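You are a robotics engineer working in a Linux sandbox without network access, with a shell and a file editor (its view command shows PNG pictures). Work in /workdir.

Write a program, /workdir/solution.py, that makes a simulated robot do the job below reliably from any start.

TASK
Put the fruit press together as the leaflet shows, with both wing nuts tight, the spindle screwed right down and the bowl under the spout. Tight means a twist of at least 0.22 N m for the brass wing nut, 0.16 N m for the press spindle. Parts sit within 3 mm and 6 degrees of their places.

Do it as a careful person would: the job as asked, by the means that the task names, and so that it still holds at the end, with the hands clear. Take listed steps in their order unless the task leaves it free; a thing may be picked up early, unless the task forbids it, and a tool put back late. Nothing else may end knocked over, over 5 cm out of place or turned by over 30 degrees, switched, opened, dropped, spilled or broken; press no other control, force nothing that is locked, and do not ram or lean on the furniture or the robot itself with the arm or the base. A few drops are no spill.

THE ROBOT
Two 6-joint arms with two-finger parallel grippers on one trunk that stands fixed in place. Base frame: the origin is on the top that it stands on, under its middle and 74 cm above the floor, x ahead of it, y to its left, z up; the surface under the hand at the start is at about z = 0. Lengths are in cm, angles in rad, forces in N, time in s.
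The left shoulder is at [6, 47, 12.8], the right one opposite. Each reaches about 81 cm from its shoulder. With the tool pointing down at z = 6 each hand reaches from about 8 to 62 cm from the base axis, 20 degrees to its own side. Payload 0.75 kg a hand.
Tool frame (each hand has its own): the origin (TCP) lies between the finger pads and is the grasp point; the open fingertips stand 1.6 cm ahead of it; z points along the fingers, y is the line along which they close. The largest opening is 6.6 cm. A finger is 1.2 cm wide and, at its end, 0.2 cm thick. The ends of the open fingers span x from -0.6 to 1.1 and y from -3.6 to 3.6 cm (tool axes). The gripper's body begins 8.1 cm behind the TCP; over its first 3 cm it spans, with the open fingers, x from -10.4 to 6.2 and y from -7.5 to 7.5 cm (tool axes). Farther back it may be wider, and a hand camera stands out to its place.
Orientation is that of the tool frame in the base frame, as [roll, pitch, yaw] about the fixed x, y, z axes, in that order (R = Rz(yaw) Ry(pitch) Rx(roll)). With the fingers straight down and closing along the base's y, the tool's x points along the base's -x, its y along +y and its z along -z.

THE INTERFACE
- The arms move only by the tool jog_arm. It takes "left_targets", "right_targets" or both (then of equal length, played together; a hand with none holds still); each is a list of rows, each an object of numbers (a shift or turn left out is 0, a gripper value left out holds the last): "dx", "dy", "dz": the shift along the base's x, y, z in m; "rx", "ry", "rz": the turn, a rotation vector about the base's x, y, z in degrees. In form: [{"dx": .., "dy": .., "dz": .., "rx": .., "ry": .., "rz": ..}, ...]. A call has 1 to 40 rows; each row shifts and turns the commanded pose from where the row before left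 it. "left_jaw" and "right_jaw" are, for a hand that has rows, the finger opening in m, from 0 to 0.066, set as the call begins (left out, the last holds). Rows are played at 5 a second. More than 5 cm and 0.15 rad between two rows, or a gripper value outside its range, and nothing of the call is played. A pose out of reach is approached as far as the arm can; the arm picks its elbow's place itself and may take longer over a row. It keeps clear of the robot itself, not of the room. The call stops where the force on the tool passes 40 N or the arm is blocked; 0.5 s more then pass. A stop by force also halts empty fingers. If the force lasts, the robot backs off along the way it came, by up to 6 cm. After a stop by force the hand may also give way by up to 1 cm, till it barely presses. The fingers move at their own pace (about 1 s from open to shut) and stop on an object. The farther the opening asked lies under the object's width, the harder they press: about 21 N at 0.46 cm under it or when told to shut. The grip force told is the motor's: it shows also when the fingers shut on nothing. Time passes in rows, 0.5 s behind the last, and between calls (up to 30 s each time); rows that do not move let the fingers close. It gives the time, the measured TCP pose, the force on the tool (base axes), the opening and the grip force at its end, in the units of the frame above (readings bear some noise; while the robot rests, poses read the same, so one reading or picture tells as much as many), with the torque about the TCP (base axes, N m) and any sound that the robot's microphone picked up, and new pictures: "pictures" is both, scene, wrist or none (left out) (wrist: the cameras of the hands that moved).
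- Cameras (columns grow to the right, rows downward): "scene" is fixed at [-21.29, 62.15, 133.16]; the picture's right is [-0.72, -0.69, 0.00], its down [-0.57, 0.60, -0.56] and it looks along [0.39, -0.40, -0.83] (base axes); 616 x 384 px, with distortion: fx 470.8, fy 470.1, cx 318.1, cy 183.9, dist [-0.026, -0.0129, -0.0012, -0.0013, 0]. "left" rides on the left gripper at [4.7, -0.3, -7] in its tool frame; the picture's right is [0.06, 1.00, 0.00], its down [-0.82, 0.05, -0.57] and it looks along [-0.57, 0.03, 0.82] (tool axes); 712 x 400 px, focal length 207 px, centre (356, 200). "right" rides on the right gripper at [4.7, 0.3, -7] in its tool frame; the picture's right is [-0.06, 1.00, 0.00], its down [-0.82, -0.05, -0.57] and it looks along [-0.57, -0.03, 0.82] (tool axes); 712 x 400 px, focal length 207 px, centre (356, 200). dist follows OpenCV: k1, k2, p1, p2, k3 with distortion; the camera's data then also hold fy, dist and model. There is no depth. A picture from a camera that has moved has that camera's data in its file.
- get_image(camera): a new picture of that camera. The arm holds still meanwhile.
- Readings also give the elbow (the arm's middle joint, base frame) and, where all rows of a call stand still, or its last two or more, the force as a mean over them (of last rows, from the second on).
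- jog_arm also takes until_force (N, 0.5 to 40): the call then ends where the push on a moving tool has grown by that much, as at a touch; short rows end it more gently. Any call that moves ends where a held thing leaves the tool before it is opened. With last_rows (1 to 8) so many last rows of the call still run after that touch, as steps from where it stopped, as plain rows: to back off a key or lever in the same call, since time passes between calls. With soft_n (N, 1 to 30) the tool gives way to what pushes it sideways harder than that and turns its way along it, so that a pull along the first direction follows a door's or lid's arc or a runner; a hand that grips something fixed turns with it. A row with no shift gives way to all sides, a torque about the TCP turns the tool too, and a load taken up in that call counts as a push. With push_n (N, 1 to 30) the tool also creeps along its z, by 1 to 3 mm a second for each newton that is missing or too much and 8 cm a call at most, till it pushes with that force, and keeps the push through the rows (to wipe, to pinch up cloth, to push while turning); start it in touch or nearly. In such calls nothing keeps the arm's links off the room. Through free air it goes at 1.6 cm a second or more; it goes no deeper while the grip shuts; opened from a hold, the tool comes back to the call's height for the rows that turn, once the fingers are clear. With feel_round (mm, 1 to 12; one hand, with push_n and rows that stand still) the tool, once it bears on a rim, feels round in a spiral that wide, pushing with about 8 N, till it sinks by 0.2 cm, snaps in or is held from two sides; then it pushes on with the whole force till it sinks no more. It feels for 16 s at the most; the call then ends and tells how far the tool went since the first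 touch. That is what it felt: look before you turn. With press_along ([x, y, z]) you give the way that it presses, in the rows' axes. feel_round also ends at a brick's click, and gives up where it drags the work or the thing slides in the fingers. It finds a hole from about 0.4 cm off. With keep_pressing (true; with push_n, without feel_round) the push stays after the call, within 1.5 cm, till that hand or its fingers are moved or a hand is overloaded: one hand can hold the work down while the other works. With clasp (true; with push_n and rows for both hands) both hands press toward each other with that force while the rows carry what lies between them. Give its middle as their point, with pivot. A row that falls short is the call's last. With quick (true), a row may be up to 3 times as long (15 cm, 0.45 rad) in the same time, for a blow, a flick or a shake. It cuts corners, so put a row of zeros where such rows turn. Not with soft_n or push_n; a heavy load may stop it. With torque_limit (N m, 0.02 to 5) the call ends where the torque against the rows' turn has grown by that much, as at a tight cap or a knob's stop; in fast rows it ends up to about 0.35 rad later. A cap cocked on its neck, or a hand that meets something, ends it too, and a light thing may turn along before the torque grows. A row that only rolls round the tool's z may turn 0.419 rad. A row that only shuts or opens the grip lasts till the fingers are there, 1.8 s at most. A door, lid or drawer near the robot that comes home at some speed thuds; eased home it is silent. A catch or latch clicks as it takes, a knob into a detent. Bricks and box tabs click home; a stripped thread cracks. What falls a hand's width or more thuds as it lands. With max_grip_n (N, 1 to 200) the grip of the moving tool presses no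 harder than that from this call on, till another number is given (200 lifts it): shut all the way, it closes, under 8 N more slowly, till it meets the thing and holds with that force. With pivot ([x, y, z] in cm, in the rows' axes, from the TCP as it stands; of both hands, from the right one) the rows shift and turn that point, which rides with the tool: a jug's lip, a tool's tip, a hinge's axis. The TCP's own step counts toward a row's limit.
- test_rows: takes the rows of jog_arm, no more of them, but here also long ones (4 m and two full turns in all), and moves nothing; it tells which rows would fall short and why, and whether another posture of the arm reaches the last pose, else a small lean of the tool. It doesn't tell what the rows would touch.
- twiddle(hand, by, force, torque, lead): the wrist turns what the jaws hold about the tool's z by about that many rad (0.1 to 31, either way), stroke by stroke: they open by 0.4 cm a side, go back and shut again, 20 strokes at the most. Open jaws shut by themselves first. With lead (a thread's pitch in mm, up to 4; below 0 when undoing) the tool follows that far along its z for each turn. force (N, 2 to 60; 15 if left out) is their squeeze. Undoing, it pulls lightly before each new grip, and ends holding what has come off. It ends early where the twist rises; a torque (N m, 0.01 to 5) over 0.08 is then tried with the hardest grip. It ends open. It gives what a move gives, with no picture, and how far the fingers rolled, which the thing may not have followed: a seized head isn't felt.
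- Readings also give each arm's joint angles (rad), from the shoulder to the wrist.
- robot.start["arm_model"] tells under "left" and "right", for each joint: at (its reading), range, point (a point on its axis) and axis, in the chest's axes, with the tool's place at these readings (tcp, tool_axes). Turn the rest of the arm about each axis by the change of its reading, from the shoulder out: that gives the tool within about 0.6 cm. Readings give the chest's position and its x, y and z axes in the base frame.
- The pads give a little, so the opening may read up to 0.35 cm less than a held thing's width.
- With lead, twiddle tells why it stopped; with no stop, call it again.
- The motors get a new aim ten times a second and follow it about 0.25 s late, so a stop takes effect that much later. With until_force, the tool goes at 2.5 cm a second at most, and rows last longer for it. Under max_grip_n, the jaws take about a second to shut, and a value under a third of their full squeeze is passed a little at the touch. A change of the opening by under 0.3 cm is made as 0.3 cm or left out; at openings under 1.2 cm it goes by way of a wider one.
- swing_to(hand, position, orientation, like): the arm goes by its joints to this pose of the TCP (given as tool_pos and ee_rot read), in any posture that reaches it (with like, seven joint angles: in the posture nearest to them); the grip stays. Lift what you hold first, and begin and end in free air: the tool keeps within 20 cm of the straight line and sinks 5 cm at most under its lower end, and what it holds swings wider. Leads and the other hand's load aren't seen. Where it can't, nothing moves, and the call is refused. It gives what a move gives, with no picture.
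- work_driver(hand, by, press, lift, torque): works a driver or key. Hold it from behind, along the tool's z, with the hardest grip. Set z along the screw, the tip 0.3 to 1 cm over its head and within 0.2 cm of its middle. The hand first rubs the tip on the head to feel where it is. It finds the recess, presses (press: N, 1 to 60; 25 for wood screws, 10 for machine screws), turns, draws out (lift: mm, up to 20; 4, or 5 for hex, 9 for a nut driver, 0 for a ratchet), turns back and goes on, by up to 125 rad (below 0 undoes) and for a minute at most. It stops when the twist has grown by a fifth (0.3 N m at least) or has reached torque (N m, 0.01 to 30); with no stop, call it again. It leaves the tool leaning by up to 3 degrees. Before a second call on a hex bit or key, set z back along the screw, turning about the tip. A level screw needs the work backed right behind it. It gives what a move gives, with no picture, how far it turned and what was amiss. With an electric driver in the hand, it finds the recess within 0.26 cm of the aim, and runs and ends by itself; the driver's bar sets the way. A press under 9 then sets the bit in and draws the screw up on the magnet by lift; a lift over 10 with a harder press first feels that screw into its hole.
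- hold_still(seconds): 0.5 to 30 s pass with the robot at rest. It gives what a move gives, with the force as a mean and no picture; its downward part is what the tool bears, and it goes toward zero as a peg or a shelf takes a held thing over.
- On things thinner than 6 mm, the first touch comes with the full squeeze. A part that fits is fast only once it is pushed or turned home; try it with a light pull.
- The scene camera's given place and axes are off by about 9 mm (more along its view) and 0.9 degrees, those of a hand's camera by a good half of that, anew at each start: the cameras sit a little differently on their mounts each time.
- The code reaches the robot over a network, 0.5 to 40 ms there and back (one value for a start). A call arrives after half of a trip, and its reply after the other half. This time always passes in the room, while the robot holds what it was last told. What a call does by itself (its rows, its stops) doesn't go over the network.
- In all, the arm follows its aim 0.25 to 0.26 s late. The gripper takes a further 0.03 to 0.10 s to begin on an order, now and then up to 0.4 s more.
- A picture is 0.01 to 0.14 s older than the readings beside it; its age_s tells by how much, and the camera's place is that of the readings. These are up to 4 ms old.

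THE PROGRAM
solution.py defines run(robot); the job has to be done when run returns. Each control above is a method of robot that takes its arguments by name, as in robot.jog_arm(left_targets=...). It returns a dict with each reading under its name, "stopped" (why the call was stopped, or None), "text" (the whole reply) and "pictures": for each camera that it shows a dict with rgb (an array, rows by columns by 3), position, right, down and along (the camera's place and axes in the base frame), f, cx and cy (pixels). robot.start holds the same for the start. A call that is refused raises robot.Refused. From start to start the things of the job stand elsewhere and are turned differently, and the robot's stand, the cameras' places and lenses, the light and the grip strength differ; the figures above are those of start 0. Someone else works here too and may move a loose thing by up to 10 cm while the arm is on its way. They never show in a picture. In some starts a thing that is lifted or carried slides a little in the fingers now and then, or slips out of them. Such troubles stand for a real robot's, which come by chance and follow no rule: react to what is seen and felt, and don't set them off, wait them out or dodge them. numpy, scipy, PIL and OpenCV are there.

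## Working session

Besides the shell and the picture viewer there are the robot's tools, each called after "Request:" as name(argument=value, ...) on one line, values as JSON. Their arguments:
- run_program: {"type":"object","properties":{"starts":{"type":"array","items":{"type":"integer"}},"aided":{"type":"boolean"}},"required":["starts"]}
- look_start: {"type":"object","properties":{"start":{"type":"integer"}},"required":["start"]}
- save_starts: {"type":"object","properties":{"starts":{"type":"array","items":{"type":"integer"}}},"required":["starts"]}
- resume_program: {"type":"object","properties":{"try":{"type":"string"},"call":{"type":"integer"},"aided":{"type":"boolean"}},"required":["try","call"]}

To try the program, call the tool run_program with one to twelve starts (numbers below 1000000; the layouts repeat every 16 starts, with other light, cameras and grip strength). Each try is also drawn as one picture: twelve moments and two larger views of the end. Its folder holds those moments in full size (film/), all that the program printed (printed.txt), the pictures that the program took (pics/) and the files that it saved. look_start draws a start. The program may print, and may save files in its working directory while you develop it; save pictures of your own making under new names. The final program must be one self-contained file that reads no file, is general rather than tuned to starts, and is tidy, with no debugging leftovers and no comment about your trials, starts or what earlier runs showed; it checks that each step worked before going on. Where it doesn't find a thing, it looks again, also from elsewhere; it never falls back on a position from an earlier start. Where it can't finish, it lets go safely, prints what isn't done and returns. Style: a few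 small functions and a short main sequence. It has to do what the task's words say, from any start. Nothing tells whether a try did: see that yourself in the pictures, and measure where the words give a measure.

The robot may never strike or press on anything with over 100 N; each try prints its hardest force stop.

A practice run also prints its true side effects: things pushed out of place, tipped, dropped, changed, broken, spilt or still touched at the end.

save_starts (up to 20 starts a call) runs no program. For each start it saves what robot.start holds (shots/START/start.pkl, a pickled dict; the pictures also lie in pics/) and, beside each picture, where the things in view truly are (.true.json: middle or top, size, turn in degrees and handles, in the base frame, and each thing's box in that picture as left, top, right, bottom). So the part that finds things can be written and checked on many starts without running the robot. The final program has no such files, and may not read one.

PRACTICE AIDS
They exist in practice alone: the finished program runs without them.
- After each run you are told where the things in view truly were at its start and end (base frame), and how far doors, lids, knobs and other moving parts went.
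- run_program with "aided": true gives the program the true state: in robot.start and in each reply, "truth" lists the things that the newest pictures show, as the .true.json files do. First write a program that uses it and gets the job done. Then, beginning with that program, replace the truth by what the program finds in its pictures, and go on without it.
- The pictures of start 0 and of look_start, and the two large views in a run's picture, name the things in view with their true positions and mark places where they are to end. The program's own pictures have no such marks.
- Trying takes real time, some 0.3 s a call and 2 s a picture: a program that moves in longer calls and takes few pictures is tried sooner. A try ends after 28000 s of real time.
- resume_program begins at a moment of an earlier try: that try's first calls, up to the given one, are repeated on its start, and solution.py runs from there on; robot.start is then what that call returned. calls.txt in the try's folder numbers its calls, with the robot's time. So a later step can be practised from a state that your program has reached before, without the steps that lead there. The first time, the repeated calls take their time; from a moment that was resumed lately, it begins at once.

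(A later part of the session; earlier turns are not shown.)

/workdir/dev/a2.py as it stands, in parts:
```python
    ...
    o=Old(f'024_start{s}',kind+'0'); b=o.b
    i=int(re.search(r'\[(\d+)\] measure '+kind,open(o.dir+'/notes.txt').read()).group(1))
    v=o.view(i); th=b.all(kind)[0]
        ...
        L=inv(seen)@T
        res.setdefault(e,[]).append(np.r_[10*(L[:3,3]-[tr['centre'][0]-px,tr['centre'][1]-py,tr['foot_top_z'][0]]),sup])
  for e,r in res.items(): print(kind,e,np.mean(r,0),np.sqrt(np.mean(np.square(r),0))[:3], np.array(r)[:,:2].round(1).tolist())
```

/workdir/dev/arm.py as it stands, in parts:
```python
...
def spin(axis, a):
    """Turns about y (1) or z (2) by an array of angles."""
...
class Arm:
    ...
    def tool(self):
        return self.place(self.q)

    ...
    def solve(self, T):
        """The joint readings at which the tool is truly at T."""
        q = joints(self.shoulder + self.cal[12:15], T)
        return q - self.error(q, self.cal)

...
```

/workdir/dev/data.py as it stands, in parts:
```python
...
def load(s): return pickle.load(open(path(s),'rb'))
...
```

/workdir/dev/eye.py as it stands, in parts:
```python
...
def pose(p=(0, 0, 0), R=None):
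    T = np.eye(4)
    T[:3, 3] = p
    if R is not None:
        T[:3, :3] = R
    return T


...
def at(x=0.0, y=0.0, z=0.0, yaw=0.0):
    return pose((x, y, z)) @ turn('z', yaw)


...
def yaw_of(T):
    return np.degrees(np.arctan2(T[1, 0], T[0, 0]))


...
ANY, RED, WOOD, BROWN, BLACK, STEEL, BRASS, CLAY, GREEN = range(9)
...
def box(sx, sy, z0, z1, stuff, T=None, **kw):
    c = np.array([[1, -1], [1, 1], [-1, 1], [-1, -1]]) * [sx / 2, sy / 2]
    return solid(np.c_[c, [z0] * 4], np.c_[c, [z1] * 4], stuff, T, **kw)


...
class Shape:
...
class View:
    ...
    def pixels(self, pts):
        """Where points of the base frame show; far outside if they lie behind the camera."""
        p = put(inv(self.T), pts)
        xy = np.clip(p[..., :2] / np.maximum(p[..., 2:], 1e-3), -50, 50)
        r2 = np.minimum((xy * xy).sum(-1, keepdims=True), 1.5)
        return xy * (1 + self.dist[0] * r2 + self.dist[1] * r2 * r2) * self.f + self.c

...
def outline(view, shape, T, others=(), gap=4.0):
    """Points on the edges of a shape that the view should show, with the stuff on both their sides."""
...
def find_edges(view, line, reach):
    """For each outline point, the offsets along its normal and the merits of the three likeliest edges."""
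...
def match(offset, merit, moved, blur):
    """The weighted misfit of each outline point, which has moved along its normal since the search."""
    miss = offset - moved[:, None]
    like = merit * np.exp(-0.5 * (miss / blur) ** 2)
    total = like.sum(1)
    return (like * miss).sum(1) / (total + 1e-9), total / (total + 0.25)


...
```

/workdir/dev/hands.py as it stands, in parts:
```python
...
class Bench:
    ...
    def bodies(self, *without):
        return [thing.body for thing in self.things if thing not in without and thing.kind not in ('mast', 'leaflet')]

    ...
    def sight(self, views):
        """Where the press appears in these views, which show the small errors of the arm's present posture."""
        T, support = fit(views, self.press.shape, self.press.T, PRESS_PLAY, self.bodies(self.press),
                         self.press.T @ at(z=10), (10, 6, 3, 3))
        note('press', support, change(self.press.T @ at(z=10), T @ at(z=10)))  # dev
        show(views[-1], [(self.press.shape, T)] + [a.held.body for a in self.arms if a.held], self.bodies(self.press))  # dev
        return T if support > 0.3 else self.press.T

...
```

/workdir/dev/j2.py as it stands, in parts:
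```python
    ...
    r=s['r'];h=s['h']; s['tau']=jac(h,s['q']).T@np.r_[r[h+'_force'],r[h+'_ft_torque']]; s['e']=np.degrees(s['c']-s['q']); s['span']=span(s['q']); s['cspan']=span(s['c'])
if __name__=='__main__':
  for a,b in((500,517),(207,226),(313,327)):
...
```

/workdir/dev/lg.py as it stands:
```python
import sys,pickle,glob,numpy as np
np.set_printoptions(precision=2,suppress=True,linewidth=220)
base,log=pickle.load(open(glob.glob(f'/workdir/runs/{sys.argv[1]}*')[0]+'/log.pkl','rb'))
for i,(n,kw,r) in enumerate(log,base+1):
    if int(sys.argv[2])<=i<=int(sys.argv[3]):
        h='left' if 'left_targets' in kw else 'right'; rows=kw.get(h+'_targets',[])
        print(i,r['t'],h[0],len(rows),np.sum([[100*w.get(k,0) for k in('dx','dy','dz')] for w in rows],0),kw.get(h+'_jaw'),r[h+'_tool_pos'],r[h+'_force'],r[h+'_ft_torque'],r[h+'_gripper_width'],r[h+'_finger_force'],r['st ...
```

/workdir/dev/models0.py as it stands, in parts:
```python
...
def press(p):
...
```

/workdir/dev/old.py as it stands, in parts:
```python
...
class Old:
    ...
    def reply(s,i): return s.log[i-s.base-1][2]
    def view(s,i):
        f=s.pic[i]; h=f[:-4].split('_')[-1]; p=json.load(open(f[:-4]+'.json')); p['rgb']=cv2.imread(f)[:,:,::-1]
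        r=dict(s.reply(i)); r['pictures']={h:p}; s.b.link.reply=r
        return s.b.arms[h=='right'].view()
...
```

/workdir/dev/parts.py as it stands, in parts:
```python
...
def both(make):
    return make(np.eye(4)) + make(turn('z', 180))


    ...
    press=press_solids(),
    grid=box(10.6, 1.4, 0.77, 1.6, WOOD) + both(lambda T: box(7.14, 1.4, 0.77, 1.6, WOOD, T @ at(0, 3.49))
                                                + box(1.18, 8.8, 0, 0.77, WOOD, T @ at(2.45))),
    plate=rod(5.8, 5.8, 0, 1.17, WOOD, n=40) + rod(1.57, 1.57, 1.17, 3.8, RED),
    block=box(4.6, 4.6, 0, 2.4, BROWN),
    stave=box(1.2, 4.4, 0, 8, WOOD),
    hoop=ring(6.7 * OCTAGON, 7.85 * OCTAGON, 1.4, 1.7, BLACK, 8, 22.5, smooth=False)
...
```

```bash
cd /workdir/dev; cat m3.py; sed -n 1,78p ba.py | head -70
```

```text
from ba import *; from models0 import *; import models0
P=vw.pics('../runs/005_start0/log.pkl'); bl={'right':darkmask(P[:31]),'left':darkmask(P[31:39])}
V=[mkview(p,bl[p['hand']]) for p in P]
objs,Ts=pickle.load(open('m2.pkl','rb'))
for v,T in zip(V,Ts): v.T0=v.T.copy(); v.T=T
for k,o in objs.items():
    o.pop('par0')
    if k in PAR and k not in('rack','nut'): o['par']=dict(PAR[k])
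    if k not in('press','rack','spindle','stand'): o['T']=o['T0']
p=objs['press']['par']
for k in p: p[k]*=.99
p.update(wt=.3,pr=6.85,wr=.9,eo=0,el=1.25,er=2.44,wl=3.35,l0=6.2,l1=7.0,lw=2.0,sp0=5.55,sp1=5.9,spt=.3,floor=6.35)
objs['press']['free']=[k for k in p if k not in('l0','sp1','f0','f1','f2','fm','lw')]
objs['plate']['par'].update(k=1.6,z=1.2); objs['beam']['par'].update(hx=11.8,r=1.45,hr=.46)
for k,f in dict(grid=('l0','h','rl'),plate=('r','h'),block=('a','h'),beam=('l','w','h'),nut=('x1',),bowl=('r3','h'),spindle=('bl','h','r'),hoop=('ao','h')).items():
    objs[k]['free']=[q for q in objs[k]['free'] if q not in f]
objs['stand']['T']=objs['stand']['T0']=[at(41.6,-56.8,0,1)]; objs['stand']['par'].update(a=6,h=3,b=1.5); objs['stand']['far']=20
objs['spindle']['T']=objs['spindle']['T0']=[at(45,-63.9,1.1,101)@turn('x',90)@at(z=-3.6)]
keep=[i for i in range(39) if i not in(22,26,27,28,35)]
V=[V[i] for i in keep]; objs.pop('hoop')
adjust(V,objs,[(10,4,0),(8,3,0),(6,2,0),(4,1.5,0),(4,1,0),(4,1,1),(4,1,1),(4,.8,1),(4,.8,1),(4,.8,1)],camsig=(.8,.06),parsig=.1)
pickle.dump((objs,{i:v.T for i,v in zip(keep,V)}),open('m3.pkl','wb'))
for i,v in zip(keep,V): print(i,v.T[:3,3]-v.T0[:3,3],np.degrees(step_of(v.T@inv(v.T0))[3:]),end=' | ' if i%2 else '\n')
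from eye import *
import pickle, vw, scipy.ndimage as ni
np.set_printoptions(precision=2,suppress=True,linewidth=200)
def mkview(p,blind=None):
    v=View(p)
    if blind is not None: v.blind=blind
    return v
def darkmask(P):
    m=np.percentile(np.array([p['rgb'].max(2) for p in P]),80,axis=0)<55
    return ni.binary_dilation(ni.binary_opening(m,iterations=2),iterations=4).astype(np.uint8)
def draw(v,bodies,s=2.5,crop=None,g=.7,others=()):
    im=vw.big(vw.up(np.clip(v.rgb,0,255),g),s)
    for i,(sh,T) in enumerate(bodies):
        L=outline(v,sh,T,bodies[:i]+bodies[i+1:]+list(others),gap=2.5)
        for u,w in (v.size-.5-L['uv'])*s-.5: cv2.circle(im,(int(u*4),int(w*4)),3,(255,255,0),-1,cv2.LINE_AA,2)
    if crop: x0,y0,x1,y1=(int(c*s) for c in crop); im=im[y0:y1,x0:x1]
    return im
def adjust(views,objs,sched,camsig=(.6,.03),parsig=.3,verbose=True):
    """objs: dict name -> dict(fn,par,free,T,sig(6) or Ts list). Cameras, object poses and shape numbers together."""
    T0=[getattr(v,'T0',v.T) for v in views]
    for v,T in zip(views,T0): v.T0=T
    cols={}; n=6*len(views)
    for k,o in objs.items():
        o.setdefault('T0',[T.copy() for T in o['T']]); o.setdefault('par0',dict(o['par']))
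        cols[k]=n; n+=len(o['free'])+6*len(o['T'])
    for reach,blur,shape_on in sched:
        H=np.zeros((n,n)); b=np.zeros(n); sh={k:Shape(o['fn'](o['par'])) for k,o in objs.items()}
        dE={k:[(Shape(o['fn']({**o['par'],q:o['par'][q]+1e-3})).edges[:,:6]-sh[k].edges[:,:6])/1e-3 for q in o['free']] for k,o in objs.items()}
        bodies=[(k,j,sh[k],T) for k,o in objs.items() for j,T in enumerate(o['T'])]
        stat=[]; rows=[]
        for i,v in enumerate(views):
            for k,j,s,T in bodies:
                if objs[k].get('views') is not None and i not in objs[k]['views']: continue
                if np.linalg.norm(T[:3,3]-v.T[:3,3])>objs[k].get('far',50): continue
                L=outline(v,s,T,[(c,d) for a,bb,c,d in bodies if (a,bb)!=(k,j)])
                if len(L['uv'])<5: continue
                off,mer=find_edges(v,L,reach)
                X=put(T,L['local']); G=np.stack([((v.pixels(X+e*1e-3)-L['uv'])*L['normal']).sum(1)/1e-3 for e in np.eye(3)],1)
                J=np.zeros((len(X),n)); J[:,6*i:6*i+3]=-G; J[:,6*i+3:6*i+6]=-np.cross(X-v.T[:3,3],G)
                c=cols[k]; nf=len(objs[k]['free'])
                for q,d in enumerate(dE[k] if shape_on else []):
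                    d=d[L['index']]; J[:,c+q]=(((d[:,:3]*(1-L['share'][:,None])+d[:,3:]*L['share'][:,None])@T[:3,:3].T)*G).sum(1)
                c+=nf+6*j; J[:,c:c+3]=G; J[:,c+3:c+6]=np.cross(X-T[:3,3],G)
                nz=np.nonzero(abs(J).sum(0))[0]; rows.append((i,nz,J[:,nz],off,mer))
        pw=np.zeros(n); pr=np.zeros(n)
        for i,v in enumerate(views):
            pw[6*i:6*i+6]=1/np.repeat(camsig,3)**2; pr[6*i:6*i+3]=T0[i][:3,3]-v.T[:3,3]; pr[6*i+3:6*i+6]=step_of(T0[i]@inv(v.T))[3:]
        for k,o in objs.items():
            c=cols[k]
            for q,nm in enumerate(o['free']): pw[c+q]=1/parsig**2; pr[c+q]=(o['par0'][nm]-o['par'][nm])*shape_on
            for j,T in enumerate(o['T']):
                d=c+len(o['free'])+6*j; pw[d:d+6]=1/np.array(o['sig'])**2; pr[d:d+3]=o['T0'][j][:3,3]-T[:3,3]; pr[d+3:d+6]=step_of(o['T0'][j]@inv(T))[3:]
        x=np.zeros(n)
        for it in range(6):
            H=np.diag(pw); b=pw*(pr-x); stat=np.zeros((len(views),3))
            for i,nz,J,off,mer in rows:
                r,w=match(off,mer,J@x[nz],blur); w2=w/max(1,blur)**2
                H[np.ix_(nz,nz)]+=J.T@(J*w2[:,None]); b[nz]+=J.T@(w2*r); stat[i]+=[len(w),w.sum(),(w*r*r).sum()]
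            x+=np.linalg.solve(H,b)
        def mv(T,d): return pose(T[:3,3]+d[:3],nudge(d)[:3,:3]@T[:3,:3])
        for i,v in enumerate(views): v.T=mv(v.T,x[6*i:6*i+6])
        for k,o in objs.items():
            c=cols[k]
            for q,nm in enumerate(o['free']): o['par'][nm]+=x[c+q]
            o['T']=[mv(T,x[c+len(o['free'])+6*j:][:6]) for j,T in enumerate(o['T'])]
    if verbose:
        print('support',stat[:,1]/(stat[:,0]+1e-9)); print('rms',np.sqrt(stat[:,2]/(stat[:,1]+1e-9)))
        for k,o in objs.items(): print(k,{q:round(float(o['par'][q]),2) for q in o['free']},[(T[:3,3].round(2),round(yaw_of(T),1)) for T in o['T'][:2]])
def shift_init(v,bodies,R=24):
    g=v.rgb; gx=cv2.Sobel(g,-1,1,0)/4; gy=cv2.Sobel(g,-1,0,1)/4; nrm=np.linalg.norm(g,axis=2)+60
```

```bash
cd /workdir/dev; cat > dims.py <<'E'
"""fit shape numbers to 'measure' views, with the true places as priors. usage: dims.py kind runs..."""
from old import *
import re
from scipy.optimize import least_squares
np.set_printoptions(precision=2,suppress=True,linewidth=200)
M=dict(
 grid=(lambda p:box(p['l0'],p['w'],p['z'],p['h'],WOOD)+both(lambda T:box(p['l1'],p['w'],p['z'],p['h'],WOOD,T@at(0,p['y']))+box(p['rw'],p['rl'],0,p['z'],WOOD,T@at(p['x']))),dict(l0=10.6,w=1.4,z=.77,h=1.6,l1=7.14,y=3.49,rw=1.18,rl=8.8,x=2.45)),
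 block=(lambda p:box(p['a'],p['a'],p['z'],p['h'],BROWN),dict(a=4.6,z=0,h=2.4)),
 stave=(lambda p:box(p['t'],p['w'],0,p['h'],WOOD),dict(t=1.2,w=4.4,h=8)),
)
def press_xy(b):
    p=b.press.T[:2,3]; return np.array([31+5*round((p[0]-31)/5),5*round(p[1]/5)])
def data(kind,runs):
    out=[]
    for r in runs:
        d=glob.glob(f'/workdir/runs/{r}')[0]; txt=open(d+'/notes.txt').read()
        for m in re.finditer(r'\[(\d+)\] measure %s.*\n\[\d+\] KEPT (\w+)'%kind,txt):
            o=Old(r,m.group(2)); b=o.b; i=int(m.group(1)); v=o.view(i)
            seen=b.sight([v]); v.T=b.press.T@inv(seen)@v.T
            tr=[t for t in o.reply(i)['truth'] if kind in t['name']]
            th=min([t for t in b.all(kind) if t.placed],key=lambda t:np.linalg.norm(t.middle-b.arms[v.arm.name=='right'].tool[:3,3]))
            L=inv(b.press.T)@th.T; xy=press_xy(b)
            if not tr: continue
            t=min(tr,key=lambda t:np.linalg.norm(np.array(t['centre'][:2])-xy-L[:2,3]))
            if np.linalg.norm(np.array(t['centre'][:2])-xy-L[:2,3])>.6 or t['tilt']>0: continue
            out.append((v,b.press.T@at(*(np.array(t['centre'][:2])-xy),t['foot_top_z'][0],yaw_of(L)),b.bodies(th)))
    return out
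def run(kind,items):
    fn,par=M[kind]; par=dict(par); p0=dict(par); keys=list(par); n=len(keys); X=np.zeros((len(items),4))
    sig=np.array([.04,.04,.04,.05])
    for reach,blur in ((6,2),(4,1.3),(3,1),(3,.8),(3,.8)):
        sh=Shape(fn(par)); dE=[(Shape(fn({**par,q:par[q]+1e-3})).edges[:,:6]-sh.edges[:,:6])/1e-3 for q in keys]; rows=[]
        for k,(v,T0,oth) in enumerate(items):
            T=pose(T0[:3,3]+X[k,:3],spin(2,X[k,3])[:3,:3]@T0[:3,:3]); L=outline(v,sh,T,oth); off,mer=find_edges(v,L,reach)
            P=put(T,L['local']); G=np.stack([((v.pixels(P+e*1e-3)-L['uv'])*L['normal']).sum(1)/1e-3 for e in np.eye(3)],1)
            J=np.zeros((len(P),n+X.size))
            for q,d in enumerate(dE):
                d=d[L['index']]; J[:,q]=(((d[:,:3]*(1-L['share'][:,None])+d[:,3:]*L['share'][:,None])@T[:3,:3].T)*G).sum(1)
            J[:,n+4*k:n+4*k+3]=G; J[:,n+4*k+3]=np.cross(P-T[:3,3],G)[:,2]; rows.append((J,off,mer))
        pw=np.r_[np.full(n,1/.1**2),np.tile(1/sig**2,len(items))]; pr=np.r_[[p0[q]-par[q] for q in keys],-X.ravel()]; x=np.zeros(len(pw))
        for _ in range(6):
            H=np.diag(pw); g=pw*(pr-x); st=np.zeros(3)
            for J,off,mer in rows:
                r,w=match(off,mer,J@x,blur); st+=[len(w),w.sum(),(w*r*r).sum()]; w=w/blur**2/6; H+=J.T@(J*w[:,None]); g+=J.T@(w*r)
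            x+=np.linalg.solve(H,g)
        for q,k in enumerate(keys): par[k]+=x[q]
        X+=x[n:].reshape(-1,4)
    print(kind,len(items),{k:round(float(v),3) for k,v in par.items()},'support',round(st[1]/st[0],2),'rms',round(np.sqrt(st[2]/st[1]),2),'mm',10*X[:,:3].mean(0),10*X[:,:3].std(0))
if __name__=='__main__':
    for kind in sys.argv[1].split(','): run(kind,data(kind,sys.argv[2:]))
E
python dims.py grid,block,stave 024_start0 024_start1 024_start2 024_start4 024_start5
```

```text
grid 5 {'l0': 10.601, 'w': 1.381, 'z': 0.689, 'h': 1.557, 'l1': 6.967, 'y': 3.414, 'rw': 1.155, 'rl': 8.8, 'x': 2.406} support 0.65 rms 0.35 mm [ 0.01 -0.11 -0.04] [0.25 0.17 0.1 ]
block 5 {'a': 4.468, 'z': 0.038, 'h': 2.384} support 0.7 rms 0.44 mm [-0.02  0.07  0.01] [0.23 0.18 0.17]
stave 16 {'t': 1.206, 'w': 4.415, 'h': 7.86} support 0.68 rms 0.39 mm [ 0.03  0.07 -0.01] [0.24 0.24 0.11]
```

```bash
cd /workdir/dev; cat > a3.py <<'E'
from old import *
np.set_printoptions(precision=2,suppress=True,linewidth=200)
o=Old('024_start0','stave1'); a=o.b.arms[1]
for i in (235,245,253,259):
    r=o.reply(i); o.b.link.reply=r
    t=min([t for t in r['truth'] if 'stave' in t['name']],key=lambda t:np.linalg.norm(t['centre']-a.tool[:3,3]))
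    print(i,r['t'],a.width,t['centre']-a.tool[:3,3],put(inv(a.tool),t['centre']),t['tilt'],t['yaw'],np.degrees(np.arccos(-a.tool[2,2])))
E
python a3.py; python lg.py 024_start0 243 247; python lg.py 024_start3 28 30; python - <<'E'
import pickle
b,log=pickle.load(open('/workdir/runs/024_start3/log.pkl','rb'))
print(log[-1][2]['text'][:900]); print(log[-1][2].keys())
E
```

```text
235 443.5 2.6 [ 3.32  0.58 -5.65] [ 2.25 -1.13  6.08] 0 -62.0 49.842084533445224
245 456.1 1.1 [ 1.71 -0.35 -4.05] [ 2.2  -1.13  3.65] 1 -62.0 49.04689227117324
253 470.0 1.1 [ 1.5  -0.45 -4.4 ] [ 2.55 -0.93  3.8 ] 0 -68.0 49.449068171058464
259 477.0 1.1 [ 1.7  -0.41 -4.45] [ 2.7  -0.96  3.83] 4 -68.0 52.86593238274544
243 453.0 r 2 [0 0 0] None [33.29, 15.17, 8.82] [-1.2, -5.4, 0.6] [0.03, 0.0, -0.01] 1.1 20.9 None
244 455.4 r 9 [-0.52  0.17  4.19] None [33.31, 15.11, 10.85] [-0.2, 0.7, -2.9] [0.04, -0.02, 0.02] 1.1 20.9 None
245 456.1 r 1 [0 0 0] None [33.31, 15.12, 10.89] [0.2, 0.6, -2.8] [0.07, 0.01, 0.01] 1.1 21.0 None
246 463.1 r 31 [  3.94 -18.28   5.6 ] None [36.89, -2.46, 18.25] [0.9, 4.4, -0.1] [-0.09, 0.0, -0.03] 1.1 21.4 None
247 463.8 r 1 [0 0 0] None [36.89, -2.48, 18.25] [1.8, 3.9, -0.4] [-0.07, 0.03, 0.0] 1.1 20.5 None
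28 81.4 l 1 [0 0 0] 0.0 [22.28, 41.19, 1.91] [2.2, -0.9, 0.7] [0.01, 0.13, 0.04] 1.3 21.9 None
29 82.4 l 2 [0 0 0] None [22.27, 41.19, 1.91] [3.0, -1.9, 1.0] [0.04, 0.13, 0.03] 1.3 22.4 None
30 84.0 l 7 [ 0.38 -0.35  2.62] None [22.2, 41.07, 4.23] [-0.3, 0.2, -2.9] [0.0, -0.11, 0.01] 0.0 17.0 stopped in row 7 (left hand): the held thing left the tool; the commanded pose is now the measured one
t: 84.0
left_tool_pos: [22.2, 41.07, 4.23]
left_ee_rot: [3.133, 0.247, -0.872]
left_force: [-0.3, 0.2, -2.9]
left_ft_torque: [0.0, -0.11, 0.01]
left_gripper_width: 0.0
left_finger_force: 17.0
left_joint angles: [0.456, -0.223, 0.0, 2.515, -0.103, 1.082, 2.784]
left_elbow: [5.2, 47.39, 43.41]
right_tool_pos: [23.56, -48.93, 30.09]
right_ee_rot: [3.141, 0.01, 3.14]
right_force: [0.0, 0.1, 0.7]
right_ft_torque: [0.0, -0.02, -0.01]
right_gripper_width: 6.59
right_finger_force: 0.0
right_joint angles: [-0.11, -0.571, 0.0, 1.843, 0.002, 1.859, -0.108]
right_elbow: [-5.1, -45.8, 41.27]
left joints allow a turn about the tool's z of: [5.76, -0.175]
chest position: [-0.0, 0.01, 12.79]
chest axes: [[1.0, 0.0, 0.0], [0.0, 1.0, 0.0], [0.0, 0.0, 1.0]]
stopped in row 7 (left hand): the held thing left the tool; the commanded pose is now the measured one
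dict_keys(['stopped', 'text', 't', 'left_tool_pos', 'left_ee_rot', 'left_force', 'left_ft_torque', 'left_gripper_width', 'left_finger_force', 'left_joint angles', 'left_elbow', 'right_tool_pos', 'right_ee_rot', 'right_force', 'right_ft_torque', 'right_gripper_width', 'right_finger_force', 'right_joint angles', 'right_elbow', "left joints allow a turn about the tool's z of", 'chest position', 'chest axes', 'stopped in row 7 (left hand)', 'truth'])
```

```bash
cd /workdir/dev; python - <<'E'
def sub(f,a,b):
    s=open(f).read(); assert a in s,(f,a); open(f,'w').write(s.replace(a,b))
sub('parts.py','''    grid=box(10.6, 1.4, 0.77, 1.6, WOOD) + both(lambda T: box(7.14, 1.4, 0.77, 1.6, WOOD, T @ at(0, 3.49))
                                                + box(1.18, 8.8, 0, 0.77, WOOD, T @ at(2.45))),''','''    grid=box(10.6, 1.38, 0.69, 1.56, WOOD) + both(lambda T: box(6.97, 1.38, 0.69, 1.56, WOOD, T @ at(0, 3.41))
                                                  + box(1.16, 8.8, 0, 0.69, WOOD, T @ at(2.41))),''')
sub('parts.py','block=box(4.6, 4.6, 0, 2.4, BROWN)','block=box(4.47, 4.47, 0.04, 2.38, BROWN)')
sub('parts.py','stave=box(1.2, 4.4, 0, 8, WOOD),','stave=box(1.2, 4.4, 0.12, 7.88, WOOD),')
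E
cat > a4.py <<'E'
"""in-hand fits of all held views: tight against loose"""
from old import *
import re
np.set_printoptions(precision=1,suppress=True,linewidth=200)
for run in sys.argv[1:]:
    o=Old(run,'surveyed'); txt=open(o.dir+'/notes.txt').read().split('\n'); last='surveyed'
    for l in txt:
        m=re.match(r'\[(\d+)\] (\w+) (\S+)',l)
        if not m: continue
        i=int(m.group(1))
        if m.group(2)=='PLAN': print(l[:70])
E
sed -n 1,26p vw.py
```

```text
import pickle, cv2, numpy as np
def pics(path):
    out=[]
    for r in pickle.load(open(path,'rb')):
        if 'cmd' in r and r['pictures'] and r['cmd'][0] in r['pictures']:
            p=dict(r['pictures'][r['cmd'][0]]); p['r']=r; p['hand']=r['cmd'][0]; out.append(p)
    return out
def up(rgb,g=0.75): return np.ascontiguousarray(((rgb[::-1,::-1,::-1]/255.)**g*255).astype(np.uint8))
def sheet(ims,cols,out,labels=None):
    ims=[i.copy() for i in ims]
    if labels is not None:
        for i,l in zip(ims,labels): cv2.putText(i,str(l),(4,16),0,0.55,(0,255,255),2)
    while len(ims)%cols: ims.append(ims[0]*0)
    cv2.imwrite(out,np.vstack([np.hstack(ims[i:i+cols]) for i in range(0,len(ims),cols)]))
def big(im,s): return cv2.resize(im,None,fx=s,fy=s,interpolation=cv2.INTER_CUBIC)
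def rectify(p,c,z,half,res=0.05,yaw=0):
    a=np.arange(-half,half,res); u,v=np.meshgrid(-a,-a,indexing='ij'); cs,sn=np.cos(np.radians(yaw)),np.sin(np.radians(yaw))
    W=np.stack([c[0]+cs*u-sn*v,c[1]+sn*u+cs*v,0*u+z],-1)-p['position']
    zz=W@p['along']; x=W@p['right']/zz*p['f']+p['cx']-.5; y=W@p['down']/zz*p['f']+p['cy']-.5
    im=cv2.remap(p['rgb'][:,:,::-1],x.astype('f4'),y.astype('f4'),cv2.INTER_CUBIC)
    im=((im/255.)**.7*255).astype(np.uint8)
    for k in range(-int(half),int(half)+1):
        i=int(round((half-k)/res)); L=10 if k%5 else 22
        n=im.shape[0]//2
        cv2.line(im,(i,n-L//3),(i,n+L//3),(255,255,0),1); cv2.line(im,(n-L//3,i),(n+L//3,i),(255,255,0),1)
    return im
```

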